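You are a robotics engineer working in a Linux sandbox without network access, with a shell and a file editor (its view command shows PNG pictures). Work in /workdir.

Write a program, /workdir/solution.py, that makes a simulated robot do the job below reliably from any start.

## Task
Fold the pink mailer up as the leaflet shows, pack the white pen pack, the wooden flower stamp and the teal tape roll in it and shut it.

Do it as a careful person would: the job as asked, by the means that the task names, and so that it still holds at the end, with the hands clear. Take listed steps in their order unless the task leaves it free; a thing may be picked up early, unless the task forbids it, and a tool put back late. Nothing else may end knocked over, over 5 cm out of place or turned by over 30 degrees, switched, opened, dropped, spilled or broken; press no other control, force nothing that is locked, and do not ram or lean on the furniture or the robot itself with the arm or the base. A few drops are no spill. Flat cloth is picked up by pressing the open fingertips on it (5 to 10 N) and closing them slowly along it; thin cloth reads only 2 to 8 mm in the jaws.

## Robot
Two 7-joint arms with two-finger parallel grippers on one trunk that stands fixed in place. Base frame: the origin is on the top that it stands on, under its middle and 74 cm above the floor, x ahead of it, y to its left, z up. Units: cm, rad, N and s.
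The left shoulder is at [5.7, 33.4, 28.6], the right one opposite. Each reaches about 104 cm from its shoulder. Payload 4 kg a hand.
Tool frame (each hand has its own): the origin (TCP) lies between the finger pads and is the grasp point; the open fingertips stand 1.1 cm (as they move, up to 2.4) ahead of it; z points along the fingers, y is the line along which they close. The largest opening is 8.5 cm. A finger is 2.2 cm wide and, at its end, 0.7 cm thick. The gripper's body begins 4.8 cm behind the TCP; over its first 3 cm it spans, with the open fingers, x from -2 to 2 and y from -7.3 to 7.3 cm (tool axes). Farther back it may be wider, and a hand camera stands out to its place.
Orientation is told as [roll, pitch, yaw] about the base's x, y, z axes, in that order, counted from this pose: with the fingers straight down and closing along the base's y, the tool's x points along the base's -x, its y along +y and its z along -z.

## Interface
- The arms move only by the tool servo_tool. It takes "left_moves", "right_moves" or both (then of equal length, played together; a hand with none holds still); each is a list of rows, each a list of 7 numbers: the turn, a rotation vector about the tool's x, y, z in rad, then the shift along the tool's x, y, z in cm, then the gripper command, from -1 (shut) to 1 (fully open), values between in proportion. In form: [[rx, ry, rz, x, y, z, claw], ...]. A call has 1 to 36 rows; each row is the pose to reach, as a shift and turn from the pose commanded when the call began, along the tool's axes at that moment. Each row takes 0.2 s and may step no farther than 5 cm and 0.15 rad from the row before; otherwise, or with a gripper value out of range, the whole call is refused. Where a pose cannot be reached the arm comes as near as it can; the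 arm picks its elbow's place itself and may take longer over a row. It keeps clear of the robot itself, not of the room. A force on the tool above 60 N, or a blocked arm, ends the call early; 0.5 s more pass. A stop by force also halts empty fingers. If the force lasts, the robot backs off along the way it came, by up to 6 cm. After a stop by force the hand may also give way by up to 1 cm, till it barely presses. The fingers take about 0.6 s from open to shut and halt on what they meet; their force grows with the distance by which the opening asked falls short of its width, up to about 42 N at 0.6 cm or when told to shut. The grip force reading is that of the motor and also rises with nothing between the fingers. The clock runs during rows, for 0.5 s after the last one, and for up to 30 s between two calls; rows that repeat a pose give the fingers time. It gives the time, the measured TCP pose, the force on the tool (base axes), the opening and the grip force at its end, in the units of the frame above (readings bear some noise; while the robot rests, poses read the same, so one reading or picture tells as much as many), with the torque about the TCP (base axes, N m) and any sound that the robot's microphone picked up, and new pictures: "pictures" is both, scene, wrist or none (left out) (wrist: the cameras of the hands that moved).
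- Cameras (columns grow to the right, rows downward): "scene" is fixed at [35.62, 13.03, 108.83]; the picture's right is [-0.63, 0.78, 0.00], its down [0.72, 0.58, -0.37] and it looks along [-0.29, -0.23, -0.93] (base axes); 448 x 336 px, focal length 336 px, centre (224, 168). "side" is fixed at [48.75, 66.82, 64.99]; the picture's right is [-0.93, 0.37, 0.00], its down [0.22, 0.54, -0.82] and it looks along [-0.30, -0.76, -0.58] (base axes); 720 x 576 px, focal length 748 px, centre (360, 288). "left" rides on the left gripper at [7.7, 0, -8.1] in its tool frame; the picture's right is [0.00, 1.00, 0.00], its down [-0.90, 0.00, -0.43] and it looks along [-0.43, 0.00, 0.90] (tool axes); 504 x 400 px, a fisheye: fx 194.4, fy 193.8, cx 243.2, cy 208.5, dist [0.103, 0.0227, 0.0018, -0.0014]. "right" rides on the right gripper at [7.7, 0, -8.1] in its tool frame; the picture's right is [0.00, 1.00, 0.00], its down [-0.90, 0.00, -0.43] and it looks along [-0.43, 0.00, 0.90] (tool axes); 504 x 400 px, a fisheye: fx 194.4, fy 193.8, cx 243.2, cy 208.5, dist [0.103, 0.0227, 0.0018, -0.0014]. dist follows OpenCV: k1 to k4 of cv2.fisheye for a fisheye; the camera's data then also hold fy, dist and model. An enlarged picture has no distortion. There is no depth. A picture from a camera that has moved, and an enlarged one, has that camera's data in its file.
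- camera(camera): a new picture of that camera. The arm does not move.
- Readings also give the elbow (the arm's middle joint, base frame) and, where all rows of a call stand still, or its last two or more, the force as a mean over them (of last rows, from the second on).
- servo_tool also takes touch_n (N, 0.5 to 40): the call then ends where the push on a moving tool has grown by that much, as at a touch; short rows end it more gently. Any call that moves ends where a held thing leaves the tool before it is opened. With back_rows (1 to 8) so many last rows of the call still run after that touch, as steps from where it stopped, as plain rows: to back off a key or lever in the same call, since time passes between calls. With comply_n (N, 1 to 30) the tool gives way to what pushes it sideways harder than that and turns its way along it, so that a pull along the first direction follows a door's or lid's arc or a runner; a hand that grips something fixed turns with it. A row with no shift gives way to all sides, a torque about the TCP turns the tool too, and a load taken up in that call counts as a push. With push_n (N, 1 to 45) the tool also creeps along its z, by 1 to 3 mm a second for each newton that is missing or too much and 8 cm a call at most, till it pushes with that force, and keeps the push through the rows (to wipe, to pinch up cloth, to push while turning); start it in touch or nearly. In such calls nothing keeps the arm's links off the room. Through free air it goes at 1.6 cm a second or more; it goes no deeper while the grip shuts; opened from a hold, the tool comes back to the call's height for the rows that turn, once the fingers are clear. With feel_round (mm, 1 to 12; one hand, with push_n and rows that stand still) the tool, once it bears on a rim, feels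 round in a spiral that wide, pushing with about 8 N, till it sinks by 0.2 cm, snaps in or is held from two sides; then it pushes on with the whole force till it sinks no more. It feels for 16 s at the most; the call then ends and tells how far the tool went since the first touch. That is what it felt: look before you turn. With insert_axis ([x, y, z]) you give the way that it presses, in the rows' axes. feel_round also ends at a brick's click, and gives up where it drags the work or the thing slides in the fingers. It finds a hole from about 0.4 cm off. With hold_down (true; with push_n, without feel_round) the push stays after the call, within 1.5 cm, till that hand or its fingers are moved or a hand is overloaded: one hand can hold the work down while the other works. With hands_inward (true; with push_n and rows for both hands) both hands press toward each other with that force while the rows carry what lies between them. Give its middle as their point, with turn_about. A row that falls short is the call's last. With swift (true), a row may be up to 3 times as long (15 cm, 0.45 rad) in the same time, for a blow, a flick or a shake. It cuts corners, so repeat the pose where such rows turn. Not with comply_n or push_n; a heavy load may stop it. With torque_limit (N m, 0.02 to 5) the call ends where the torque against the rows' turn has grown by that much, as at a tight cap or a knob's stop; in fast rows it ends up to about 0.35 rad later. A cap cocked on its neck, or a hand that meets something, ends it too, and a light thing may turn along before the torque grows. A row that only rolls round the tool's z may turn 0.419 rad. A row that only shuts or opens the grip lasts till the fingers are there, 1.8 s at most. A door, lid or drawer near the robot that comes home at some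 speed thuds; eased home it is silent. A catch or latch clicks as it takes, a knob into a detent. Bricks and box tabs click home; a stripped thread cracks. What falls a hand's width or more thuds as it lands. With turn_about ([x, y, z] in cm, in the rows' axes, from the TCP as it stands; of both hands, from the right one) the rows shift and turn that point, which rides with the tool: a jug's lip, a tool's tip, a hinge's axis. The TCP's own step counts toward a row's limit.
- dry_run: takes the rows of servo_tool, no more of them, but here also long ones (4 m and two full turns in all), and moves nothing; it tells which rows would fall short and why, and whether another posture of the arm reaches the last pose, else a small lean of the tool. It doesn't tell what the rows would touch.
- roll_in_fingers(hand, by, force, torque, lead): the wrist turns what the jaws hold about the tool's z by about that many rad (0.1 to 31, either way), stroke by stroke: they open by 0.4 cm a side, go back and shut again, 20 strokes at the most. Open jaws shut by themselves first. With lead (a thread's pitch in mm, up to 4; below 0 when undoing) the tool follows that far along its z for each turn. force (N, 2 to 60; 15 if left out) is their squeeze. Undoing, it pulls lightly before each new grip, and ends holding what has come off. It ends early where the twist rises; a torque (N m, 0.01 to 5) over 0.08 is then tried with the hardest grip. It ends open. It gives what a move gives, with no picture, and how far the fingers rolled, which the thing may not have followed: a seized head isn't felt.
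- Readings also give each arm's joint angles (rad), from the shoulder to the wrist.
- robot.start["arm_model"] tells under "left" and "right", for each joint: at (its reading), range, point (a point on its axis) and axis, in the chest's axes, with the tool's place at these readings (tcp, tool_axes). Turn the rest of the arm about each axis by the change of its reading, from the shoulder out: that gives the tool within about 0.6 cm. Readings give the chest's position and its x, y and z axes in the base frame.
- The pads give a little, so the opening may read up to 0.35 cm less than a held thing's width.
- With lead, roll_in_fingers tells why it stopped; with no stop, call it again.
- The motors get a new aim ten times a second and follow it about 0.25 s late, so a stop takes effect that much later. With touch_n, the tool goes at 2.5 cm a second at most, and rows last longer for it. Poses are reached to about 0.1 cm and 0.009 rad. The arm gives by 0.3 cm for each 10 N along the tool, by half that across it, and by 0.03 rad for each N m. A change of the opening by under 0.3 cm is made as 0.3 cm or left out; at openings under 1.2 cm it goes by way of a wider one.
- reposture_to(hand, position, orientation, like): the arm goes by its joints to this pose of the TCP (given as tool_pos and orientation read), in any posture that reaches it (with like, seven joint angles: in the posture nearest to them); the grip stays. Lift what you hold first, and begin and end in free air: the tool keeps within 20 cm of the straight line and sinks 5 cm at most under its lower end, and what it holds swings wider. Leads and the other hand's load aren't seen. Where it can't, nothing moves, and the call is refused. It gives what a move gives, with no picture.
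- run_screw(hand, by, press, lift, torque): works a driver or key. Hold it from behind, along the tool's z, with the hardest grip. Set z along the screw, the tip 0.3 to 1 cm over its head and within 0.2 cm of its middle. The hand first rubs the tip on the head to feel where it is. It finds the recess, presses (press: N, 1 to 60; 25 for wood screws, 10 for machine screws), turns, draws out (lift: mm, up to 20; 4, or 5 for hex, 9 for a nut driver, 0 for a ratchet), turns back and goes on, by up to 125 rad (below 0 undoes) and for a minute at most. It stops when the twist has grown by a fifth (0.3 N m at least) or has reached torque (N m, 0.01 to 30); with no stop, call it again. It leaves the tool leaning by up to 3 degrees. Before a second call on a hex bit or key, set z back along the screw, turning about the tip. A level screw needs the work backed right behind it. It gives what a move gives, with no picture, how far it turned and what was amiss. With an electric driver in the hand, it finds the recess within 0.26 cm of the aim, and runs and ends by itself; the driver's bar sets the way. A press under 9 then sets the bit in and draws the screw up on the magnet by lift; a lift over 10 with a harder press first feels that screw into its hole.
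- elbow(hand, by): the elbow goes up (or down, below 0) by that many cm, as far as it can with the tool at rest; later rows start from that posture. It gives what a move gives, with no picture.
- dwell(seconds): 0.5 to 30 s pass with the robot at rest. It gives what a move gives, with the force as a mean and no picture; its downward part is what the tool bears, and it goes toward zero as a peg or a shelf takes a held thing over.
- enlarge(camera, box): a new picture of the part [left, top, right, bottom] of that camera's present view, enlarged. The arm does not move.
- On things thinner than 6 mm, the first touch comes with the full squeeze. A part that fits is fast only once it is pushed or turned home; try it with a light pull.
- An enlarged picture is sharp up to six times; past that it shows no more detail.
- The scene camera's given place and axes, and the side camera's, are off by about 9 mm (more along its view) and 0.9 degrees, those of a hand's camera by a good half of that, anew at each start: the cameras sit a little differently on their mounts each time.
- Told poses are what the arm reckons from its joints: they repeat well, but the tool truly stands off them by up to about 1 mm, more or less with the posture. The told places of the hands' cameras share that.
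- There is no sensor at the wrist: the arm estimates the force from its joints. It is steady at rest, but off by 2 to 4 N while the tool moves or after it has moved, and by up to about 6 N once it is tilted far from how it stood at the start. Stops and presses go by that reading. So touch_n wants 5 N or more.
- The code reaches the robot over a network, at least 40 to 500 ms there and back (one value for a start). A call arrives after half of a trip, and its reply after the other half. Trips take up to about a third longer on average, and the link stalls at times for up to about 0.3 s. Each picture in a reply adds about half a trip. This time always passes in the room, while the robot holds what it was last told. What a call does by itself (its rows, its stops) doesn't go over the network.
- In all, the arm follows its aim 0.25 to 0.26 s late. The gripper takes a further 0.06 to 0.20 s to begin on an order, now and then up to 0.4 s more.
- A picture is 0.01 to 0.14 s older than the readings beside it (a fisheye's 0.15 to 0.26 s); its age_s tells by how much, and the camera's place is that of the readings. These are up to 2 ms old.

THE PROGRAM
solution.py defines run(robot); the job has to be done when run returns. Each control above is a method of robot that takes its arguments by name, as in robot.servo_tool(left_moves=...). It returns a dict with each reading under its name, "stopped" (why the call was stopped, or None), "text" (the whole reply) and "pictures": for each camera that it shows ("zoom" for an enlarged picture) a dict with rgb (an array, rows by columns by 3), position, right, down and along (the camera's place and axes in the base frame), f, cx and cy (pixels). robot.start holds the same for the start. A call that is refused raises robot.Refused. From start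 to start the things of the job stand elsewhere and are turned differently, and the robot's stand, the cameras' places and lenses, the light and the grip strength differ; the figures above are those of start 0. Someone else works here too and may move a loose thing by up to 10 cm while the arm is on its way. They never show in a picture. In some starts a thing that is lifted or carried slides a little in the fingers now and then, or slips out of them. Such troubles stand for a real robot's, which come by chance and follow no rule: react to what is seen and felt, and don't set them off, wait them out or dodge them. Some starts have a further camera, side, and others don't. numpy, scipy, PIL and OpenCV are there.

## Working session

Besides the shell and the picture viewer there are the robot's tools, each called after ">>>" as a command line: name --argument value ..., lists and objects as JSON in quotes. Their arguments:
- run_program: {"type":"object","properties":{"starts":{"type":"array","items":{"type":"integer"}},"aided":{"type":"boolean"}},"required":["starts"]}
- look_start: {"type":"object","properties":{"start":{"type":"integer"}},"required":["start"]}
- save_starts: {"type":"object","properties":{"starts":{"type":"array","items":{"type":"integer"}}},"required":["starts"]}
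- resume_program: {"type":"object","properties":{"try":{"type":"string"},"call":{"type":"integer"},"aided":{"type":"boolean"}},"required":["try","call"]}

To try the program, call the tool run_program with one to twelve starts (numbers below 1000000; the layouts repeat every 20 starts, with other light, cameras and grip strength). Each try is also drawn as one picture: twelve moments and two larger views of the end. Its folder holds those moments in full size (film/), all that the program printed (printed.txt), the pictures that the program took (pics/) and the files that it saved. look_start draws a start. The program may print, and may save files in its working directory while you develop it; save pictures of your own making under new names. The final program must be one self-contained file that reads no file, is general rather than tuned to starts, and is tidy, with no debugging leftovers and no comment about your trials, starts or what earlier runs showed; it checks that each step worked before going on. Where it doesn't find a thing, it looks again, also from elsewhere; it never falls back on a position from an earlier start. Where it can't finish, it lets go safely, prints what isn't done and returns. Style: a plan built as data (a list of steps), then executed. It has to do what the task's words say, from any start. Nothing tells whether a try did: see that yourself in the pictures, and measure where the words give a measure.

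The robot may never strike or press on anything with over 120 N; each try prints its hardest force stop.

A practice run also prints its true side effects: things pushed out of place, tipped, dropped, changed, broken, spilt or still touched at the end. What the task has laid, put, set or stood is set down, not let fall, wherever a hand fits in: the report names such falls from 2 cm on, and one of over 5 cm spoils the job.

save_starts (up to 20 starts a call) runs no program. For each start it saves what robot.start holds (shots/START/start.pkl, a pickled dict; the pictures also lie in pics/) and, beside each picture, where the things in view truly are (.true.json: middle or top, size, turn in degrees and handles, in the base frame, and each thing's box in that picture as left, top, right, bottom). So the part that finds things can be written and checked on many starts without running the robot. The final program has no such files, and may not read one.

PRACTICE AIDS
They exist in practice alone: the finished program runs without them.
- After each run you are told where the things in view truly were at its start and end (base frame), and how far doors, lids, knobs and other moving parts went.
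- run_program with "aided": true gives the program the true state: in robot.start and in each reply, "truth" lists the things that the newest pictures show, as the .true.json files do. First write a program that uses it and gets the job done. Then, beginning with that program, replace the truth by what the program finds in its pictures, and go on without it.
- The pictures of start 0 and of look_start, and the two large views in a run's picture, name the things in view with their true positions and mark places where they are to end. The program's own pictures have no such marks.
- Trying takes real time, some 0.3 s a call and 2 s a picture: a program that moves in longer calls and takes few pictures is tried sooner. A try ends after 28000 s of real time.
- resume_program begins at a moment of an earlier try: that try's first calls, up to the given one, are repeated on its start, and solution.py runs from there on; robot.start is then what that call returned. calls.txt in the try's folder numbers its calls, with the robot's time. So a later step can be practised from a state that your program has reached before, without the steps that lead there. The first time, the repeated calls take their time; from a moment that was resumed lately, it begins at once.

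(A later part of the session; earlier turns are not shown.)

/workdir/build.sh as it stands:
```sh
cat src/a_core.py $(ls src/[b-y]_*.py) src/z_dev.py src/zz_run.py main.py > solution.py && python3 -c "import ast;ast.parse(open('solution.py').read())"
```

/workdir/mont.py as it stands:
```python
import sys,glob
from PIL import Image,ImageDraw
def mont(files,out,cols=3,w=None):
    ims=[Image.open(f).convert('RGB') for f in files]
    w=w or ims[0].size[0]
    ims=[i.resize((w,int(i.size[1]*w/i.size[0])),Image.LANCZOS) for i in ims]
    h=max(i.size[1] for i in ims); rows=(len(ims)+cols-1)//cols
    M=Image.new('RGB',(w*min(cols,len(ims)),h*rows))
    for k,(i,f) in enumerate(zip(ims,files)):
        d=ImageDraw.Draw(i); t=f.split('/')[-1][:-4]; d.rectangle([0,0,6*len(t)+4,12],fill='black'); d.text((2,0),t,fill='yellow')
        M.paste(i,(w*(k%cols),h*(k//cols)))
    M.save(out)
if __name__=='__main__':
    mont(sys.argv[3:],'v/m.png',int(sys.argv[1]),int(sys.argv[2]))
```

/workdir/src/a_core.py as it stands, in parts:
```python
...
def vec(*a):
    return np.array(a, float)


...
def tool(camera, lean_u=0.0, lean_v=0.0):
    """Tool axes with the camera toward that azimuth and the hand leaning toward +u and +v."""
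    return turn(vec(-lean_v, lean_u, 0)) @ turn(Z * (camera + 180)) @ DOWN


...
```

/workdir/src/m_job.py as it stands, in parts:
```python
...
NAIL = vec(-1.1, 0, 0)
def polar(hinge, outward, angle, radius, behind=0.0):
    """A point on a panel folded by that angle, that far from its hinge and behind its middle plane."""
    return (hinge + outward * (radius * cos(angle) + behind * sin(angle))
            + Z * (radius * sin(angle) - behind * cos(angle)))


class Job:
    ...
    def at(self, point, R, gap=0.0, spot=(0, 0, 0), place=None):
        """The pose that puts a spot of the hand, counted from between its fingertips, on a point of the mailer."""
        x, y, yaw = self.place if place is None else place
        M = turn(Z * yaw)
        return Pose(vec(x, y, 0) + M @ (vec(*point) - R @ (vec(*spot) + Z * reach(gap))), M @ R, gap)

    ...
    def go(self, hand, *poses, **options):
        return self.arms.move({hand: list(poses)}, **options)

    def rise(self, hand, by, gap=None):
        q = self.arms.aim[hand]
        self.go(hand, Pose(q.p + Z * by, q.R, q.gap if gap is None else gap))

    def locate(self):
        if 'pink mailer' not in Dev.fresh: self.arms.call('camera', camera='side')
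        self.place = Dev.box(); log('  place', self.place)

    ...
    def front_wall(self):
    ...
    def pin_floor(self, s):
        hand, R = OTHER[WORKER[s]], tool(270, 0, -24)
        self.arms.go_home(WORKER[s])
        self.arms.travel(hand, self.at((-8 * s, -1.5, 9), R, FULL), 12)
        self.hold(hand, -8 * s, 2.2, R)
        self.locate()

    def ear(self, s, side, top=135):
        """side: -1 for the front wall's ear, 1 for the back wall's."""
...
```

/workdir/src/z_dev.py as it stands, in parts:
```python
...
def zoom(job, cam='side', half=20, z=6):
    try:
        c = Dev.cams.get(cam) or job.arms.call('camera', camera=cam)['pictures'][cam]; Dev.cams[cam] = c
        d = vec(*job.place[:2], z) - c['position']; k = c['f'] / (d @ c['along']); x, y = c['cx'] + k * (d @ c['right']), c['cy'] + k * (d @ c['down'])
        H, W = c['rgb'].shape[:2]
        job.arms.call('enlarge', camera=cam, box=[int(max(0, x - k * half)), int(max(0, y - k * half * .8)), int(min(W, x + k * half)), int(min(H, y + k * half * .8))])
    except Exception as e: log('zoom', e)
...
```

```bash
cd /workdir && cat src/m_job.py src/z_dev.py src/zz_run.py; cat last.sh; cat rect.py; head -c 600 src/y_starts.py
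```

```text
# ---------------------------------------------------------------- the job

OTHER = {"left": "right", "right": "left"}
NAIL = vec(-1.1, 0, 0)


def polar(hinge, outward, angle, radius, behind=0.0):
    """A point on a panel folded by that angle, that far from its hinge and behind its middle plane."""
    return (hinge + outward * (radius * cos(angle) + behind * sin(angle))
            + Z * (radius * sin(angle) - behind * cos(angle)))


class Job:
    def __init__(self, robot):
        self.arms = Arms(robot)
        self.place = None

    def at(self, point, R, gap=0.0, spot=(0, 0, 0), place=None):
        """The pose that puts a spot of the hand, counted from between its fingertips, on a point of the mailer."""
        x, y, yaw = self.place if place is None else place
        M = turn(Z * yaw)
        return Pose(vec(x, y, 0) + M @ (vec(*point) - R @ (vec(*spot) + Z * reach(gap))), M @ R, gap)

    def where(self, hand, spot=(0, 0, 0)):
        q = self.arms.measured(hand)
        return turn(-Z * self.place[2]) @ (q.p + q.R @ (vec(*spot) + Z * reach(q.gap)) - vec(*self.place[:2], 0))

    def go(self, hand, *poses, **options):
        return self.arms.move({hand: list(poses)}, **options)

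    def rise(self, hand, by, gap=None):
        q = self.arms.aim[hand]
        self.go(hand, Pose(q.p + Z * by, q.R, q.gap if gap is None else gap))

    def locate(self):
        if 'pink mailer' not in Dev.fresh: self.arms.call('camera', camera='side')
        self.place = Dev.box(); log('  place', self.place)

    def press(self, u, v, R, depth=0.6, place=None, gap=FULL):
        """The pose at which the open fingertips bear on the flat card there."""
        low = 1.1 * abs(R[2, 0]) + (gap / 2 + 0.7) * abs(R[2, 1])
        return self.at((u, v, 0.3 + low - depth), R, gap, place=place)

    def hold(self, hand, u, v, R, force=25, gap=FULL):
        self.go(hand, *[self.press(u, v, R, d, gap=gap) for d in (-2, -0.4, 0.1, 0.4)])
        q = self.arms.aim[hand]
        self.go(hand, *[q] * 4, push_n=force, hold_down=True, insert_axis=list(map(float, -q.R[2])))

    def pry(self, hand, hinge, outward, length, R, top=48, spot=NAIL):
        """Raise a flat panel by its free edge: the fingertip presses on the edge and follows its arc."""
        on = lambda a, r, dz=0.0: self.at(polar(hinge, outward, a, r, 0.15) + Z * dz, R, 0, spot)
        self.go(hand, on(0, length + .8, 3), on(0, length + .8, 0.6), on(0, length + .8, -.05), on(0, length + .4, -.05))
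        free = self.arms.force(hand)
        r = length - 0.6
        for _ in range(4):
            self.go(hand, on(0, r, -.05), step=0.3)
            push = (self.arms.force(hand) - free) @ turn(Z * self.place[2]) @ outward
            if push > 11:
                break
            r -= min(0.45, (14 - push) / 18)
        edge = (self.where(hand, spot) - hinge) @ outward
        lead = outward * (edge - r)
        self.go(hand, *[self.at(polar(hinge, outward, a, edge - 0.3 * sin(a), 0.15) - lead * cos(a), R, 0, spot)
                        for a in (1, 3, 6, 10, 15, 20, 26, 33, 40, top)])

    def start_front(self):
        hinge, R, Rh = vec(3, -5.15, 0.15), tool(270), tool(270, 0, 12)
        self.arms.travel("left", self.press(-1.5, 0, Rh, -3), 16)
        self.arms.travel("right", self.at(polar(hinge, -Y, 0, 8.1) + 4 * Z, R, 0, NAIL), 14)
        self.hold("left", -1.5, 0, Rh, 32)
        self.locate()
        self.pry("right", hinge, -Y, 7.25, R)
        self.go("right", self.at(polar(hinge, -Y, 35, 10), R, 0, NAIL))

    def grip_front(self, tilt=0.0, wall=55.0, place=None, gap=0.0):
        hinge = polar(vec(3.5, 5.15, 0.15), -Y, tilt, 10.3)
        return self.at(polar(hinge, -Y, wall, 4.2), tool(0, 0, wall - 90), gap, place=place)

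    def take_front(self):
        R = tool(0, 0, -35)
        low = lambda v, z: self.at((3.5, v, z), R, 4.5, (0, 2.25, 0))
        self.arms.travel("right", low(-15, 2.5))
        self.go("right", low(-13.8, 0.75), low(-12.5, 0.75), low(-11.5, 0.8), self.grip_front(gap=4.5), step=1.5)
        self.go("right", self.grip_front())
        self.go("left", *[self.at(p, tool(270, 0, 12), FULL) for p in ((-1.5, 0, 1.5), (2, 3.5, 8), (12, 3.5, 14))])
        self.arms.go_home("left", tool(165))

    def slide(self, hand, goal, grip):
        goal = vec(*goal)
        way = [self.place + t * (goal - self.place) for t in np.linspace(0, 1, 9)]
        self.go(hand, *[grip(place=p) for p in way], step=2.0, twist=5.0)
        self.place = goal

    def crease_back(self):
        R = tool(90)
        self.slide("right", (31, -19, 75), self.grip_front)
        self.arms.travel("left", self.at((10, 8, 14), R, FULL))
        self.hold("left", 3, 10, R, 20)
        self.go("right", *[self.grip_front(t, 55 + t / 4) for t in range(5, 86, 5)])
        self.arms.wait(2)
        self.go("left", self.at((3, 10, 2), R, FULL), self.at((3, 14, 22), R), self.at((-2, 28, 22), R))
        self.go("right", *[self.grip_front(t, 55 + t / 4) for t in (*range(70, 0, -10), 3, 0)])
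        self.slide("right", (24, -19, 68), self.grip_front)
        self.go("right", self.grip_front(gap=4.5))
        q = self.arms.aim["right"]
        self.go("right", q._replace(p=q.p - 6 * q.R[:, 2]))
        self.locate()

    def back_wall(self):
        R, Rh = tool(90), tool(270, 0, -25)
        self.arms.travel("right", self.press(1, -3.6, Rh, -5), 10)
        self.hold("right", 1, -3.6, Rh)
        self.locate()
        on = lambda a, r, lean=0, u=0: self.at(polar(vec(u, 5.15, 0.15), Y, a, r, 0.15), tool(90, 0, lean), 0, NAIL)
        self.go("left", on(50, 27, 0, -4), on(30, 25.5, 0, -4), on(30, 22, 0, -4))
        self.go("left", on(42, 22.5, 0, -4), on(55, 22, 0, -4), on(65, 21, 5, -3), on(80, 20, 15, -2))
        zoom(self, half=30)
        self.go("left", on(90, 18, 20, -1), on(95, 14, 25), step=2)
        self.go("left", on(97, 10, 30), on(100, 6.0, 30), step=1.5)
        self.go("left", on(115, 6.0, 30), on(130, 6.0, 30))
        self.go("left", on(140, 6.0, 30), on(146, 6.0, 30), on(150, 6.0, 30), on(153, 6.0, 30))
        zoom(self)
        self.arms.wait(6)
        self.go("left", on(130, 6.0, 30), on(100, 6.0, 35), on(70, 7, 45))
        self.go("left", on(45, 16, 35, -3), on(50, 24, 10, -4), on(60, 30, 0, -2))
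        self.rise("right", 3)
        zoom(self)
        self.locate()

    def front_wall(self):
        hinge, R, Rh = vec(-4, -5.15, 0.15), tool(270, 0, -30), tool(270, 0, -8)
        on = lambda a, r: self.at(polar(hinge, -Y, a, r, 0.15), R, 0, NAIL)
        self.arms.travel("right", on(20, 9.5), 10)
        self.arms.travel("left", self.at((4, -1, 8), Rh, FULL), 30)
        self.hold("left", 4, 2.6, Rh)
        self.locate()
        self.go("right", on(10, 8.4), on(12, 7), on(20, 6.5), on(35, 6.2), *[on(a, 6) for a in (50, 70, 90, 110, 130, 140, 146, 150, 153)])
        self.arms.wait(7)
        self.go("right", *[on(a, 6) for a in (130, 110, 90, 70)], on(55, 9))
        self.go("left", self.at((4, 2.6, 1.5), Rh, FULL), self.at((4, -1, 12), Rh, FULL))

    def pin_floor(self, s):
        hand, R = OTHER[WORKER[s]], tool(270, 0, -24)
        self.arms.go_home(WORKER[s])
        self.arms.travel(hand, self.at((-8 * s, -1.5, 9), R, FULL), 12)
        self.hold(hand, -8 * s, 2.2, R)
        self.locate()

    def ear(self, s, side, top=135):
        """side: -1 for the front wall's ear, 1 for the back wall's."""
        hand, R = WORKER[s], tool(270, 48 * s, 0)

        def on(a, w, z=1.7):
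            along, ahead = vec(s * cos(a), -side * sin(a), 0), vec(-s * sin(a), -side * cos(a), 0)
            return self.at(vec(9 * s, 5.15 * side, z) + w * along - ahead * (0.15 + 1.1 * abs(cos(a))), R, 0, (0, 0.75 * s, 0))

        self.arms.travel(hand, self.at((17 * s, 0, 3), R), 0 if abs(self.where(hand)[2]) < 5 else 14)
        self.go(hand, on(-22, 7), on(-33, 4.3))
        arc = [(-15, 4.1), (5, 3.9), (25, 3.7), (45, 3.4), (70, 3.2), (90, 3.2), (105, 3.6), (120, 4.1), (top, 4.5)]
        self.go(hand, *[on(*p) for p in arc[:4]])
        self.go(hand, *[on(*p) for p in arc[4:]])
        zoom(self)
        self.arms.wait(4)
        self.go(hand, *[on(*p) for p in arc[:3:-1]], self.at((14 * s, 2 * side, 2), R))


WORKER = {1: "left", -1: "right"}


# ================================================================ DEV ONLY
import time as _time, traceback as _tb
np.set_printoptions(suppress=True, precision=2, linewidth=220)
_log = open('log.txt', 'w')
def log(*a): print(*a, file=_log, flush=True)
class Dev:
    T = {}; fresh = {}; n = 0; job = None; verbose = True; tag = ''
    @classmethod
    def upd(c, r):
        t = r.get('truth')
        if t:
            if isinstance(t, dict): t = t['things']
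            c.fresh = {th['name']: th for th in t}; c.T.update(c.fresh)
    @classmethod
    def box(c):
        m = c.T['pink mailer']; a = m['yaw']; est = []
        for k, off in (('front wall', 180), ('back wall', 0)):
            if 'pink mailer ' + k in c.fresh:
                a2 = azimuth(c.fresh['pink mailer ' + k]['axis']); est.append((a2 - a + 90) % 180 - 90)
        if est: a += .6 * np.mean(est)
        return vec(*m['centre'][:2], a)
    @classmethod
    def angles(c):
        return ' '.join(f"{''.join(w[0] for w in k.split()[2:])}={v['now']:.0f}" for k, v in sorted(c.fresh.items()) if 'now' in v and abs(v['now']) > 1.5)
_call = Arms.call
def _dev_call(self, name, **kw):
    Dev.n += 1; r = _call(self, name, **kw); Dev.upd(r)
    j = Dev.job
    if name == 'reposture_to': log(f"#{Dev.n} {r['time_s']:.0f}s rep", kw['hand'], np.abs(vec(*r[kw['hand'] + '_joint angles']) - kw['like']).max().round(2), r['stopped'] or '')
    if name in ('servo_tool', 'dwell') and j is not None and j.place is not None and (Dev.verbose and not Dev.quiet or r['stopped'] or 'out of reach' in r['text']):
        s = f"#{Dev.n} {r['time_s']:.0f}s"
        for h in HANDS:
            if h + '_moves' in kw or name == 'dwell':
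                q = self.measured(h); M = turn(Z * j.place[2]); p = M.T @ (q.p + reach(q.gap) * q.R[:, 2] - vec(*j.place[:2], 0)); F = M.T @ self.force(h)
                s += f" {h[0].upper()}({p[0]:.1f},{p[1]:.1f},{p[2]:.1f}|{q.gap:.1f}) F({F[0]:.0f},{F[1]:.0f},{F[2]:.0f})"
        if 'pink mailer' in Dev.fresh:
            d = Dev.box() - j.place; d[:2] = (turn(Z * j.place[2]).T @ vec(*d[:2], 0))[:2]
            s += f" d({d[0]:.1f},{d[1]:.1f},{d[2]:.0f}|{Dev.T['pink mailer']['tilt']})"
            a = Dev.angles().split(); old = getattr(Dev, 'old', []); Dev.old = a
            s += ' ' + ' '.join([x for x in a if x not in old] + [x.split('=')[0] + '-' for x in old if x.split('=')[0] not in [y.split('=')[0] for y in a]])
        ex = [l for l in r['text'].split('\n') if not l.startswith(('left_', 'right_', 'time_s', 'chest', 'left joints', 'right joints'))]
        if ex: s += ' >> ' + ' | '.join(ex)[:130]
        log(s)
    return r
Arms.call = _dev_call
def snap(job, cam='side'):
    if cam in job.arms.robot.start.get('pictures', {}) or True:
        try: job.arms.call('camera', camera=cam)
        except Exception as e: log('snap', e)
def zoom(job, cam='side', half=20, z=6):
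    try:
        c = Dev.cams.get(cam) or job.arms.call('camera', camera=cam)['pictures'][cam]; Dev.cams[cam] = c
        d = vec(*job.place[:2], z) - c['position']; k = c['f'] / (d @ c['along']); x, y = c['cx'] + k * (d @ c['right']), c['cy'] + k * (d @ c['down'])
        H, W = c['rgb'].shape[:2]
        job.arms.call('enlarge', camera=cam, box=[int(max(0, x - k * half)), int(max(0, y - k * half * .8)), int(min(W, x + k * half)), int(min(H, y + k * half * .8))])
    except Exception as e: log('zoom', e)
Dev.cams = {}
def which(robot):
    c = robot.start.get('pictures', {}).get('scene')
    if c is None: c = robot.camera(camera='scene')['pictures']['scene']; Dev.n += 1
    return STARTS.get((round(float(c['f']), 1), round(float(c['position'][0]), 1)), -1)
_move = Arms.move
def _dev_move(self, paths, *a, **k):
    why = _move(self, paths, *a, **k)
    if why == 'out of reach' and Dev.strict: raise Failed(why)
    return why
Arms.move = _dev_move; Dev.strict = True
Dev.quiet = False
def _quiet(f):
    def g(*a, **k):
        old = Dev.quiet; Dev.quiet = True
        try: return f(*a, **k)
        finally: Dev.quiet = old
    return g
Arms.travel = _quiet(Arms.travel)
def swivel(arms, h):
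    q = arms.measured(h); n = unit(q.p - WRIST * q.R[:, 2] - arms.shoulder[h]); up = unit(Z - n[2] * n); e = vec(*arms.last[h + '_elbow']) - arms.shoulder[h]
    return round(np.degrees(np.arctan2(e @ np.cross(n, up), e @ up)))
def run(robot):
    Dev.upd(robot.start); t0 = _time.time()
    j = Job(robot); Dev.job = j; Dev.n = N0
    try:
        j.locate()
        main(j)
    except Exception as e: log(repr(e), [(f.name, f.lineno) for f in _tb.extract_tb(e.__traceback__)][1:4])
    log('real', _time.time() - t0)
date; for d in $(ls -d runs/* | tail -${1:-1}); do echo $d; cat $d/log.txt | cut -c1-${2:-220}; tail -5 $d/printed.txt | cut -c1-300; done
import json,numpy as np,cv2,sys
from PIL import Image
def load(f):
    c=json.load(open(f[:-4]+'.json')); c={k:(np.array(v) if isinstance(v,list) else v) for k,v in c.items()}; c['rgb']=np.array(Image.open(f).convert('RGB')); return c
def project(c,P):
    d=P-c['position']; x,y,z=d@c['right'],d@c['down'],d@c['along']
    if c.get('model')=='fisheye':
        r=np.hypot(x,y)+1e-9; t=np.arctan2(r,z); k=c['dist']; td=t*(1+k[0]*t**2+k[1]*t**4+k[2]*t**6+k[3]*t**8)
        return np.stack([c['cx']+c['f']*td*x/r,c['cy']+c['fy']*td*y/r],-1)
    return np.stack([c['cx']+c['f']*x/z,c['cy']+c.get('fy',c['f'])*y/z],-1)
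def rectify(c,cx,cy,yaw,u0,u1,v0,v1,s,z=.3):
    U,V=np.meshgrid(np.arange(u0,u1,1/s),np.arange(v1,v0,-1/s)); a=np.radians(yaw)
    P=np.stack([cx+U*np.cos(a)-V*np.sin(a),cy+U*np.sin(a)+V*np.cos(a),U*0+z],-1); q=project(c,P).astype(np.float32)
    return cv2.remap(c['rgb'],q[...,0]-.5,q[...,1]-.5,cv2.INTER_CUBIC)
if __name__=='__main__':
    c=load('runs/002_start7/pics/006_zoom.png')
    im=rectify(c,22.4,-19.7,72,-28,28,-16,33,25)
    Image.fromarray(im).save('v/r.png')
STARTS={(264.9, 28.8): 3, (295.3, 8.3): 102, (349.0, 23.6): 23, (461.6, 54.2): 33, (312.9, 34.0): 8, (285.1, 51.3): 42, (327.9, 39.5): 5, (263.0, 33.4): 17, (213.4, 6.5): 62, (308.5, -7.8): 35, (274.1, 44.2): 26, (334.7, 50.2): 27, (330.0, 35.9): 21, (368.6, 30.9): 9, (414.9, 7.9): 2, (365.4, 45.8): 11, (328.1, 32.6): 25, (361.9, 40.6): 13, (281.1, 34.2): 6, (331.9, 30.9): 14, (272.2, 45.4): 19, (360.8, 37.4): 29, (352.8, 41.4): 30, (368.6, 42.6): 24, (320.3, 8.7): 122, (333.3, 33.3): 7, (335.8, 35.6): 0, (409.9, 40.6): 31, (342.9, 42.3): 22, (329.1, 29.6): 10, (370.8, 37.5): 18, (365.6, -8.3)
```

```bash
cd /workdir; ls runs; sh last.sh 2
```

```text
002_start7
003_start2
004_start2
005_start2
006_start2
007_start2
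008_start2
009_start2
011_start22
011_start42
011_start62
011_start82
012_start0
012_start7
013_start0
013_start13
013_start7
014_start27
014_start7
015_start27
015_start7
016_start0
016_start7
017_start0
018_start7
019_start7
020_start7
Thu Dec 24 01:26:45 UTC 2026
runs/019_start7
  place [ 22.4  -19.7   72.28]
#1 2s R(-5.2,-24.3,18.9|8.5) F(3,1,2) d(0.0,0.0,0|0) 
#2 11s rep right 0.07 
#3 12s L(33.1,0.5,20.9|8.5) F(-1,0,-0) d(0.0,0.0,0|0) 
#4 23s rep left 0.02 
#7 30s L(-1.6,-0.0,0.5|8.5) F(1,2,8) d(0.0,0.0,0|0) 
#8 31s L(-1.7,-0.0,0.4|8.5) F(7,5,32) d(0.0,0.0,0|0) 
  place [ 22.4  -19.7   72.28]
#9 33s R(3.0,-13.9,-0.0|0.0) F(3,0,1) d(0.0,0.0,0|0) 
#10 35s R(3.0,-13.4,0.0|0.0) F(-1,-10,1) d(0.0,0.0,0|0) 
#11 36s R(3.0,-13.4,0.1|0.0) F(-0,-14,0) d(-0.0,0.1,0|0) 
#12 39s R(3.1,-11.0,5.5|0.0) F(-2,-9,5) d(-0.0,0.1,0|0) fw=48
#13 40s R(3.0,-14.4,5.9|0.0) F(-0,1,0) d(-0.0,0.1,1|0) fw=20
#15 48s rep right 0.02 
#17 52s R(3.5,-7.6,3.6|4.5) F(2,1,-1) d(-0.0,0.1,0|0) fw=36
#18 54s R(3.5,-7.6,3.6|0.3) F(1,4,2) d(-0.0,0.1,0|0) fw=54
#19 55s L(-1.7,-0.0,0.4|8.5) F(-1,1,7) d(-0.0,0.1,0|0) 
#20 57s L(12.2,3.6,12.2|8.5) F(-0,1,2) d(-0.0,0.1,0|0) 
#21 59s L(33.4,0.4,19.1|8.5) F(-1,1,-1) d(-0.0,0.1,0|0) 
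#22 69s rep left 0.02 
#23 72s R(7.9,-6.8,3.6|0.3) F(-0,5,4) d(2.9,-0.1,13|0) 
#25 76s L(3.0,10.0,0.2|8.5) F(1,1,10) d(0.0,0.0,0|0) 
#26 78s L(3.0,10.0,0.2|8.5) F(4,2,20) d(0.0,0.0,0|0) 
#27 82s R(3.4,1.9,14.3|0.3) F(-3,-1,3) d(-0.1,4.1,0|79) bw=78 fw=-6
#30 86s L(2.9,10.0,0.2|8.5) F(4,2,20) R(3.4,1.9,14.4|0.3) F(-2,-0,1) d(-0.1,4.2,0|79) bw=79 fw=-7
#31 89s L(1.0,23.9,21.2|0.0) F(-1,-0,1) d(-0.0,5.9,0|60) bw=56 fw=10 l=3
#32 92s R(3.4,-7.6,3.7|0.3) F(3,2,5) d(0.0,0.0,0|0) bw=16 fw=53 l=-2
#33 94s R(3.4,-7.5,3.6|4.5) F(4,4,3) d(-0.2,0.7,-0|11) bw=26 fw=23
#35 96s R(3.5,-11.1,8.5|4.5) F(3,3,-1) d(-0.2,0.7,-0|11) 
  place [ 22.8  -17.1   84.91]
#37 103s rep right 0.06 
#39 107s R(-1.0,-3.6,0.7|8.5) F(1,3,12) d(-0.1,-0.1,0|0) bw=16 l-
#40 109s R(-1.0,-3.6,0.6|8.5) F(1,4,24) d(-0.1,-0.1,0|0) 
  place [ 22.9  -17.2   84.91]
#41 111s L(1.0,26.7,8.8|0.0) F(-1,1,1) d(0.0,0.0,0|0) l=-2
#42 113s L(1.0,9.7,18.8|0.0) F(0,2,1) d(0.0,0.0,0|0) 
#44 116s L(1.0,5.1,12.8|0.0) F(0,2,1) d(0.0,0.0,0|0) 
#45 118s L(1.1,5.2,4.7|0.0) F(0,1,1) d(0.0,0.0,0|0) llw=-4
#47 120s L(1.0,2.3,3.5|0.0) F(-1,2,0) d(0.0,0.0,0|0) llw-
#48 122s L(1.0,1.6,2.8|0.0) F(-1,3,2) d(0.0,0.0,0|0) 
#49 123s L(1.0,1.2,2.3|0.0) F(-1,3,2) d(0.0,0.0,0|0) 
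#50 124s L(1.0,0.9,1.8|0.0) F(0,2,2) d(0.0,0.0,0|0) 
#52 132s L(1.0,0.9,1.8|0.0) F(0,2,2) R(-0.9,-3.5,0.6|8.5) F(1,4,24) d(0.0,0.0,0|0) 
#53 134s L(0.9,8.4,4.8|0.0) F(-1,2,1) d(0.0,0.0,0|0) llw=-4
#54 137s L(1.0,21.9,25.2|0.0) F(-0,1,0) d(0.0,0.0,0|0) llw- l-
#55 138s R(-0.9,-3.5,1.9|8.5) F(3,0,-2) d(0.0,0.0,0|6) bw=21
  place [ 22.9  -17.2   84.91]
#59 155s rep left 0.05 
#61 160s L(5.0,2.6,0.4|8.5) F(1,0,8) d(0.0,0.0,0|0) bw=15 l=-2
#62 161s L(4.9,2.6,0.3|8.5) F(4,2,24) d(0.0,0.0,0|0) 
  place [ 22.9  -17.2   84.91]
#63 163s R(-4.0,-10.2,3.3|0.0) F(3,1,0) d(0.0,0.0,0|0) fw=48
#64 165s R(-4.0,-2.5,3.6|0.0) F(3,-1,2) d(0.0,0.0,0|0) fw=133
#65 166s R(-4.0,-2.0,3.2|0.0) F(1,-4,9) d(0.0,0.0,0|0) fw=140 lfe=-9 rfe=-9
#66 167s R(-4.0,-1.7,2.8|0.0) F(-2,-9,14) d(0.0,0.0,0|0) fw=145 lfe=-20 rfe=-20
#67 168s R(-4.0,-1.4,2.4|0.0) F(-1,-8,18) d(0.0,0.0,0|0) fw=149 lfe=-33 rfe=-33
#69 176s L(4.8,2.6,0.3|8.5) F(3,2,24) R(-4.0,-1.3,2.3|0.0) F(-1,-5,16) d(0.0,0.0,0|0) fw=152 lfe=-45 rfe=-46
#70 178s R(-4.1,-11.5,6.2|0.0) F(2,3,2) d(0.0,0.0,0|0) fw=90 lfe=-23 rfe=-23
#71 179s L(5.0,2.6,0.4|8.5) F(-1,-1,5) d(0.0,0.0,0|0) 
real 495.02173376083374
runs/020_start7
  place [ 22.4  -19.7   72.68]
#23 72s R(7.0,-15.3,3.6|0.3) F(1,7,3) d(3.2,-7.8,3|0) fw=54
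#25 76s L(2.9,10.0,0.2|8.5) F(0,3,10) d(-0.0,0.1,1|0) 
#26 78s L(2.9,10.0,0.2|8.5) F(2,4,20) d(-0.0,0.1,1|0) 
#27 82s R(3.4,2.2,14.4|0.3) F(-6,-0,4) d(-0.1,4.1,1|78) bw=78 fw- >> right hand out of reach, approached as far as the arm can: row 17 (row 17: the arm would meet the other arm; short by 1.1 cm and 0
Failed('out of reach') [('main', 451), ('crease_back', 291), ('go', 221)]
real 43.844799518585205
```

View /workdir/start0/pics/000_side.png

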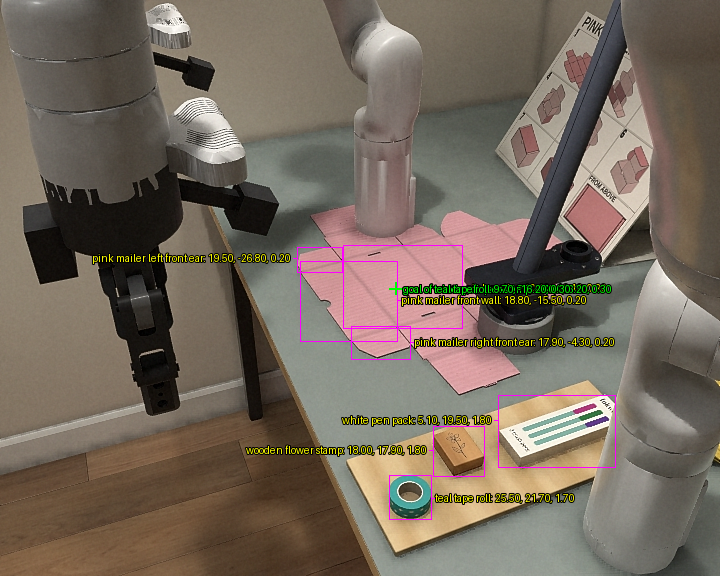

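```bash
cd /workdir && sed -i 's|self.grip_front(t, 55 + t / 4) for t in range(5, 86, 5)|self.grip_front(t, 55 + t / 5) for t in range(5, 81, 5)|; s|self.grip_front(t, 55 + t / 4) for t in (\*range|self.grip_front(t, 55 + t / 5) for t in (*range|' src/m_job.py && sh build.sh && grep -n "55 + t" solution.py
```

```text
291:        self.go("right", *[self.grip_front(t, 55 + t / 5) for t in range(5, 81, 5)])
294:        self.go("right", *[self.grip_front(t, 55 + t / 5) for t in (*range(70, 0, -10), 3, 0)])
```

>>> resume_program --try "019_start7" --call 22 --aided true

```text
start 7: the program ran to its end; ended at 132 s after 27 calls; force stops 0; side effects: mailer is still touched; mailer flap is still touched; picture: runs/021_start7/film.png
truly, at the start (base frame, cm): pink mailer middle [22.4, -19.7, 0.2], turned 72.0 degrees; white pen pack middle [9.0, 14.7, 1.8], turned 95.0 degrees; pink mailer inside top [22.0, -19.5, 0.3], turned 72.0 degrees; wooden flower stamp middle [21.9, 14.0, 1.8], turned -175.0 degrees; teal tape roll middle [29.3, 18.2, 1.7], turned 95.0 degrees; pink mailer right inner wall middle [28.6, 0.2, 0.2], turned to 0.0 degrees (shut 90.0, open 0.0); pink mailer right wall top middle [27.5, -3.5, 0.2], turned to 0.0 degrees (shut 90.0, open 0.0); pink mailer front wall middle [30.7, -22.3, 0.2], turned to -0.0 degrees (shut 90.0, open 0.0); pink mailer right front ear middle [34.0, -11.5, 0.2], turned to -0.0 degrees (shut 90.0, open 0.0); pink mailer right outer wall middle [26.3, -7.3, 0.2], turned to -0.0 degrees (shut 90.0, open 0.0); pink mailer left front ear middle [27.2, -33.0, 0.2], turned to -0.0 degrees (shut 90.0, open 0.0); order board middle [17.0, 15.5, 0.5], turned 95.0 degrees; pink mailer right back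 ear middle [17.5, -6.3, 0.2], turned to 0.0 degrees (shut 90.0, open 0.0); pink mailer left outer wall middle [18.4, -32.1, 0.2], turned to -0.0 degrees (shut 90.0, open 0.0); pink mailer left wall top middle [17.2, -35.9, 0.2], turned to 0.0 degrees (shut 90.0, open 0.0)
truly, at the end (base frame, cm): pink mailer middle [23.2, -18.6, 0.2], turned 69.0 degrees; white pen pack middle [9.0, 14.7, 1.8], turned 95.0 degrees; pink mailer inside top [22.8, -18.5, 0.3], turned 69.0 degrees; wooden flower stamp middle [21.9, 14.0, 1.8], turned -175.0 degrees; teal tape roll middle [29.3, 18.2, 1.7], turned 95.0 degrees; pink mailer front wall middle [31.0, -21.6, 1.8], turned to 26.6 degrees (shut 90.0, open 0.0); pink mailer back wall middle [18.0, -16.6, 3.8], turned to 84.0 degrees (shut 90.0, open 0.0); pink mailer lid middle [15.3, -15.6, 11.7], turned to -24.4 degrees (shut 90.0, open 0.0); pink mailer right front ear middle [35.0, -11.1, 1.7], turned to 0.0 degrees (shut 90.0, open 0.0); pink mailer right lid wing middle [19.3, -5.5, 11.6], turned to 0.3 degrees (shut 90.0, open 0.0); pink mailer right back ear middle [21.4, -6.0, 3.6], turned to -18.3 degrees (shut 90.0, open 0.0); pink mailer left lid wing middle [11.4, -25.8, 11.6], turned to 0.0 degrees (shut 90.0, open 0.0); pink mailer left back ear middle [13.4, -26.8, 3.6], turned to -18.3 degrees (shut 90.0, open 0.0); pink mailer tuck flap middle [11.4, -14.1, 18.9], turned to 0.7 degrees (shut 90.0, open 0.0); pink mailer right outer wall middle [27.8, -6.5, 0.2], turned to 0.0 degrees (shut 90.0, open 0.0); pink mailer left front ear middle [26.9, -32.1, 1.7], turned to 0.0 degrees (shut 90.0, open 0.0)
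truly, parts that move: pink mailer right inner wall turns from 90 (shut) to 0 (open) degrees: 0 at the start, 0 to 0 on the way, -0 at the end; pink mailer right wall top turns from 90 (shut) to 0 (open) degrees: 0 at the start, 0 to 0 on the way, -0 at the end; pink mailer front wall turns from 90 (shut) to 0 (open) degrees: -0 at the start, -5.9 to 54.6 on the way, 26.6 at the end; pink mailer right front ear turns from 90 (shut) to 0 (open) degrees: -0 at the start, -0 to -0 on the way, 0 at the end; pink mailer right outer wall turns from 90 (shut) to 0 (open) degrees: -0 at the start, -0 to 1.1 on the way, 0 at the end; pink mailer left front ear turns from 90 (shut) to 0 (open) degrees: -0 at the start, -0 to -0 on the way, 0 at the end; pink mailer right back ear turns from 90 (shut) to 0 (open) degrees: 0 at the start, -38.5 to 0.3 on the way, -18.3 at the end; pink mailer left outer wall turns from 90 (shut) to 0 (open) degrees: -0 at the start, -0 to 0.1 on the way, 0 at the end
```

```bash
cd /workdir && sh last.sh 1; ls runs/021_start7/pics; python3 mont.py 2 600 runs/021_start7/pics/*zoom.png
```

```text
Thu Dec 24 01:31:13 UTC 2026
runs/021_start7
  place [ 22.4  -19.7   72.68]
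#23 72s R(7.0,-15.4,3.6|0.3) F(1,7,4) d(3.2,-7.9,3|0) fw=54
#25 76s L(2.9,9.9,0.2|8.5) F(-0,1,10) d(-0.0,0.1,1|0) fw=55
#26 78s L(2.9,9.9,0.2|8.5) F(3,3,20) d(-0.0,0.1,1|0) 
#27 82s R(3.4,2.0,14.3|0.3) F(-4,-1,4) d(-0.1,4.1,1|78) bw=78 fw=-5
#28 85s L(2.9,9.9,0.2|8.5) F(2,3,20) R(3.4,2.0,14.4|0.3) F(-5,-1,6) d(-0.1,4.2,1|79) fw=-6
#29 88s L(-1.8,28.0,21.1|0.0) F(-0,-0,0) d(0.0,6.1,-0|59) bw=55 fw=12
#30 91s R(3.5,-7.5,3.6|0.3) F(2,3,6) d(0.1,0.1,0|0) bw=34 fw=54
#31 94s R(0.7,-1.2,3.7|0.3) F(4,2,3) d(-1.7,6.8,-7|0) fw=55
#32 95s R(3.5,-7.5,3.5|4.5) F(3,4,-1) d(0.1,1.2,1|10) fw=27
#33 97s R(3.5,-10.9,8.5|4.5) F(0,4,1) d(0.1,1.2,1|10) 
  place [ 22.9 -18.5  68.9]
#35 104s rep right 0.06 
#37 108s R(1.0,-3.6,0.7|8.5) F(2,3,13) d(0.0,-0.1,0|0) 
#38 110s R(1.0,-3.6,0.7|8.5) F(2,4,25) d(0.0,-0.1,0|0) 
  place [ 23.  -18.5  68.9]
#39 112s L(-3.8,25.8,10.4|0.0) F(2,5,4) d(0.0,0.0,0|0) bw=35
#40 114s L(-1.9,9.9,18.8|0.0) F(1,2,1) d(0.0,0.0,0|0) bw=75 l=7
#43 118s L(0.2,5.2,12.7|0.0) F(-2,3,0) d(0.0,0.0,0|0) bw=83 l=25
#44 120s L(0.1,5.4,4.7|0.0) F(-1,3,5) d(0.0,0.0,0|0) bw=99 l=14
#45 121s L(0.1,2.8,3.6|0.0) F(3,9,5) d(0.0,-0.1,0|0) bw=131 l=-15
#46 123s L(0.0,1.8,2.5|0.0) F(6,20,22) d(-0.1,-0.1,0|0) bw=146 lbe=-23 l=-44 rbe=-23
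#48 130s L(0.0,1.5,2.3|0.0) F(3,16,17) R(0.9,-3.7,0.7|8.5) F(0,2,26) d(-0.0,-0.2,0|0) bw=150 lbe=-38 l=-50 rbe=-38
#49 132s L(0.2,7.8,4.9|0.0) F(-1,2,0) d(-0.0,-0.2,0|0) bw=84 lbe=-18 l=-24 rbe=-18 >> left hand out of reach, approached as far as the arm can: row 4 (row 4: the arm would meet the robot's body; short by 0.8 cm and 0
Failed('out of reach') [('main', 451), ('back_wall', 316), ('go', 221)]
real 173.92225313186646
059_side.json
059_side.png
060_zoom.json
060_zoom.png
066_zoom.json
066_zoom.png
```

View /workdir/v/m.png

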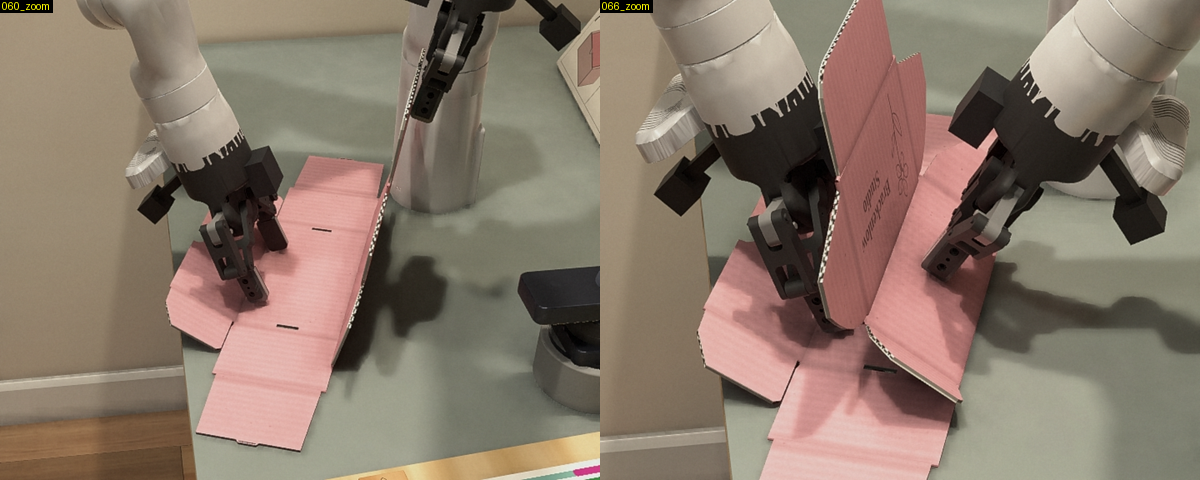

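```bash
cd /workdir && python3 - <<'E'
s=open('src/m_job.py').read()
a=s.index('        self.go("left", on(130, 6.0, 30), on(100, 6.0, 35)'); b=s.index('    def front_wall')
s=s[:a]+'''        self.leave_back()

    def leave_back(self):
        on = lambda a, r, lean=0, u=0: self.at(polar(vec(u, 5.15, 0.15), Y, a, r, 0.15), tool(90, 0, lean), 0, NAIL)
        self.go("left", on(130, 6.0, 30), on(100, 6.0, 30), on(60, 7, 30), on(60, 8, 25, 19), on(75, 16, 0, 22))
        self.rise("right", 3)
        self.locate()

'''+s[b:]
open('src/m_job.py','w').write(s)
E
cat > main.py <<'E'
N0 = 48
def main(j):
    j.leave_back(); j.front_wall()
    j.pin_floor(1); j.ear(1, -1); j.ear(1, 1); zoom(j)
E
sh build.sh; tail -5 runs/021_start7/calls.txt | cut -c1-150
```

```text
45 121.0 s servo_tool
46 122.7 s servo_tool
47 123.2 s enlarge
48 130.4 s dwell
49 132.2 s servo_tool
```

>>> resume_program --try "021_start7" --call 48 --aided true

```text
start 7: the program ran to its end; ended at 210 s after 32 calls; force stops 1, the hardest at 60 N; side effects: mailer is still touched; mailer left dust is still touched; mailer left side is still touched; picture: runs/022_start7/film.png
truly, at the start (base frame, cm): pink mailer middle [22.4, -19.7, 0.2], turned 72.0 degrees; white pen pack middle [9.0, 14.7, 1.8], turned 95.0 degrees; pink mailer inside top [22.0, -19.5, 0.3], turned 72.0 degrees; wooden flower stamp middle [21.9, 14.0, 1.8], turned -175.0 degrees; teal tape roll middle [29.3, 18.2, 1.7], turned 95.0 degrees; pink mailer right inner wall middle [28.6, 0.2, 0.2], turned to 0.0 degrees (shut 90.0, open 0.0); pink mailer right wall top middle [27.5, -3.5, 0.2], turned to 0.0 degrees (shut 90.0, open 0.0); pink mailer front wall middle [30.7, -22.3, 0.2], turned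 to -0.0 degrees (shut 90.0, open 0.0); pink mailer right front ear middle [34.0, -11.5, 0.2], turned to -0.0 degrees (shut 90.0, open 0.0); pink mailer right outer wall middle [26.3, -7.3, 0.2], turned to -0.0 degrees (shut 90.0, open 0.0); pink mailer left front ear middle [27.2, -33.0, 0.2], turned to -0.0 degrees (shut 90.0, open 0.0); order board middle [17.0, 15.5, 0.5], turned 95.0 degrees; pink mailer right back ear middle [17.5, -6.3, 0.2], turned to 0.0 degrees (shut 90.0, open 0.0); pink mailer left outer wall middle [18.4, -32.1, 0.2], turned to -0.0 degrees (shut 90.0, open 0.0); pink mailer left wall top middle [17.2, -35.9, 0.2], turned to 0.0 degrees (shut 90.0, open 0.0)
truly, at the end (base frame, cm): pink mailer middle [20.1, -19.2, 0.2], turned 63.0 degrees; white pen pack middle [9.0, 14.7, 1.8], turned 95.0 degrees; pink mailer inside top [19.8, -19.0, 0.3], turned 63.0 degrees; wooden flower stamp middle [21.9, 14.0, 1.8], turned -175.0 degrees; teal tape roll middle [29.3, 18.2, 1.7], turned 95.0 degrees; pink mailer right wall top middle [27.7, -4.0, 0.2], turned to 0.6 degrees (shut 90.0, open 0.0); pink mailer right inner wall middle [29.5, -0.5, 0.3], turned to 0.9 degrees (shut 90.0, open 0.0); pink mailer right outer wall middle [26.0, -7.6, 0.2], turned to 0.0 degrees (shut 90.0, open 0.0); pink mailer left outer wall middle [14.3, -30.8, 0.2], turned to -0.0 degrees (shut 90.0, open 0.0); pink mailer right back ear middle [21.0, -7.1, 3.7], turned to -15.1 degrees (shut 90.0, open 0.0); pink mailer left front ear middle [20.8, -32.0, 3.5], turned to -16.2 degrees (shut 90.0, open 0.0); pink mailer left back ear middle [11.1, -27.2, 3.7], turned to -14.2 degrees (shut 90.0, open 0.0); pink mailer front wall middle [25.2, -21.7, 3.7], turned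 to 81.5 degrees (shut 90.0, open 0.0); pink mailer back wall middle [16.6, -17.4, 3.6], turned to 108.7 degrees (shut 90.0, open 0.0); pink mailer right front ear middle [28.5, -11.6, 3.9], turned to 47.0 degrees (shut 90.0, open 0.0); pink mailer left wall top middle [12.5, -34.4, 0.2], turned to 0.2 degrees (shut 90.0, open 0.0)
truly, parts that move: pink mailer right inner wall turns from 90 (shut) to 0 (open) degrees: 0 at the start, 0 to 0.9 on the way, 0.9 at the end; pink mailer right wall top turns from 90 (shut) to 0 (open) degrees: 0 at the start, 0 to 0.6 on the way, 0.6 at the end; pink mailer front wall turns from 90 (shut) to 0 (open) degrees: -0 at the start, -5.9 to 148.7 on the way, 81.5 at the end; pink mailer right front ear turns from 90 (shut) to 0 (open) degrees: -0 at the start, -34.4 to 47 on the way, 47 at the end; pink mailer right outer wall turns from 90 (shut) to 0 (open) degrees: -0 at the start, -0 to 1.1 on the way, 0 at the end; pink mailer left front ear turns from 90 (shut) to 0 (open) degrees: -0 at the start, -34.4 to -0 on the way, -16.2 at the end; pink mailer right back ear turns from 90 (shut) to 0 (open) degrees: 0 at the start, -38.5 to 0.3 on the way, -15.1 at the end; pink mailer left outer wall turns from 90 (shut) to 0 (open) degrees: -0 at the start, -0 to 0.1 on the way, -0 at the end
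```

```bash
cd /workdir && sh last.sh 1; d=$(ls -d runs/* | tail -1); python3 mont.py 2 600 $d/pics/*zoom.png
```

```text
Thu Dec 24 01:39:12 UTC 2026
runs/022_start7
  place [ 23.2 -18.6  68.9]
#49 135s L(22.0,10.1,14.9|0.0) F(-1,1,-1) d(0.0,0.0,0|0) bw=84 fw=27 lbe=-18 l=-23 rbe=-18
#50 136s R(0.9,-3.3,2.9|8.5) F(2,4,-1) d(0.0,0.0,0|0) 
  place [ 23.2 -18.6  68.9]
#53 150s rep left 0.06 
#55 154s L(4.0,2.6,0.4|8.5) F(1,1,10) d(0.0,0.0,0|0) bw=83
#56 156s L(4.0,2.6,0.3|8.5) F(5,5,26) d(0.0,0.0,0|0) 
  place [ 23.2 -18.6  68.9]
#57 160s R(-4.0,-1.5,2.6|0.0) F(-1,-14,26) d(0.0,0.0,0|0) fw=147 lfe=-25 rfe=-25
#58 168s L(4.0,2.7,0.3|8.5) F(4,6,25) R(-4.0,-1.4,2.5|0.0) F(-0,-12,23) d(-0.0,0.1,0|0) fw=149 lfe=-34 rfe=-34
#59 170s R(-4.2,-11.2,6.2|0.0) F(2,5,1) d(-0.0,0.1,0|0) fw=148
#60 171s L(4.0,-1.2,10.9|8.5) F(-0,1,0) d(0.0,0.0,-0|0) fw=88 lfe=-16 rfe=-16 lbe-
#61 173s L(31.7,2.8,19.7|8.5) F(-1,-1,-1) d(0.0,0.0,-0|0) lbe=-18 rbe-
#63 177s R(-8.0,2.5,0.6|8.5) F(3,1,39) d(0.0,0.0,-0|0) rbe=-18
#64 179s R(-8.0,2.5,0.7|8.5) F(3,3,26) d(0.0,0.0,-0|0) 
  place [ 23.2  -18.6   68.58]
#66 183s L(13.4,-9.3,0.4|0.0) F(11,-3,12) d(-0.1,-0.2,-1|0) l- rbe-
#67 185s L(13.3,-4.8,0.4|0.0) F(7,-12,12) d(0.2,0.8,3|0) bw=85 llw=-3 rfe-
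#68 186s L(11.7,-4.0,0.4|0.0) F(0,2,0) d(-0.7,2.4,1|0) bw=104 fw=87 llw=-18 rfe=-2 >> stops so far: 1, the hardest at 60 N | stopped in row 3 (left hand): the force on the tool passed its limit at 60 N (the readings 
#71 193s L(11.7,-4.0,0.4|0.0) F(0,2,-0) R(-8.3,2.7,0.6|8.5) F(2,0,4) d(-0.7,2.4,1|0)  >> stops so far: 1, the hardest at 60 N
#72 195s L(14.0,-1.9,2.1|0.0) F(-2,1,-2) d(-1.7,2.7,-5|0) bw=109 fw=82 lbe=-14 rbe=-18 rfe=47 llw- >> stops so far: 1, the hardest at 60 N
#74 198s L(12.6,8.6,1.1|0.0) F(2,3,-2) d(-1.7,2.7,-5|0) rfe- >> stops so far: 1, the hardest at 60 N
#75 200s L(12.5,3.5,1.1|0.0) F(-0,1,-1) d(-1.7,2.7,-5|0) rbe=-15 rfe=47 >> stops so far: 1, the hardest at 60 N
#76 202s L(6.9,1.4,1.0|0.0) F(-1,2,1) d(-1.7,2.7,-5|0)  >> stops so far: 1, the hardest at 60 N
#78 208s L(6.9,1.4,1.1|0.0) F(-1,2,1) R(-8.3,2.7,0.7|8.5) F(3,3,6) d(-1.7,2.7,-5|0)  >> stops so far: 1, the hardest at 60 N
#79 210s L(14.0,2.1,2.0|0.0) F(-2,2,-2) d(-1.7,2.7,-5|0)  >> stops so far: 1, the hardest at 60 N
real 185.59172677993774
```

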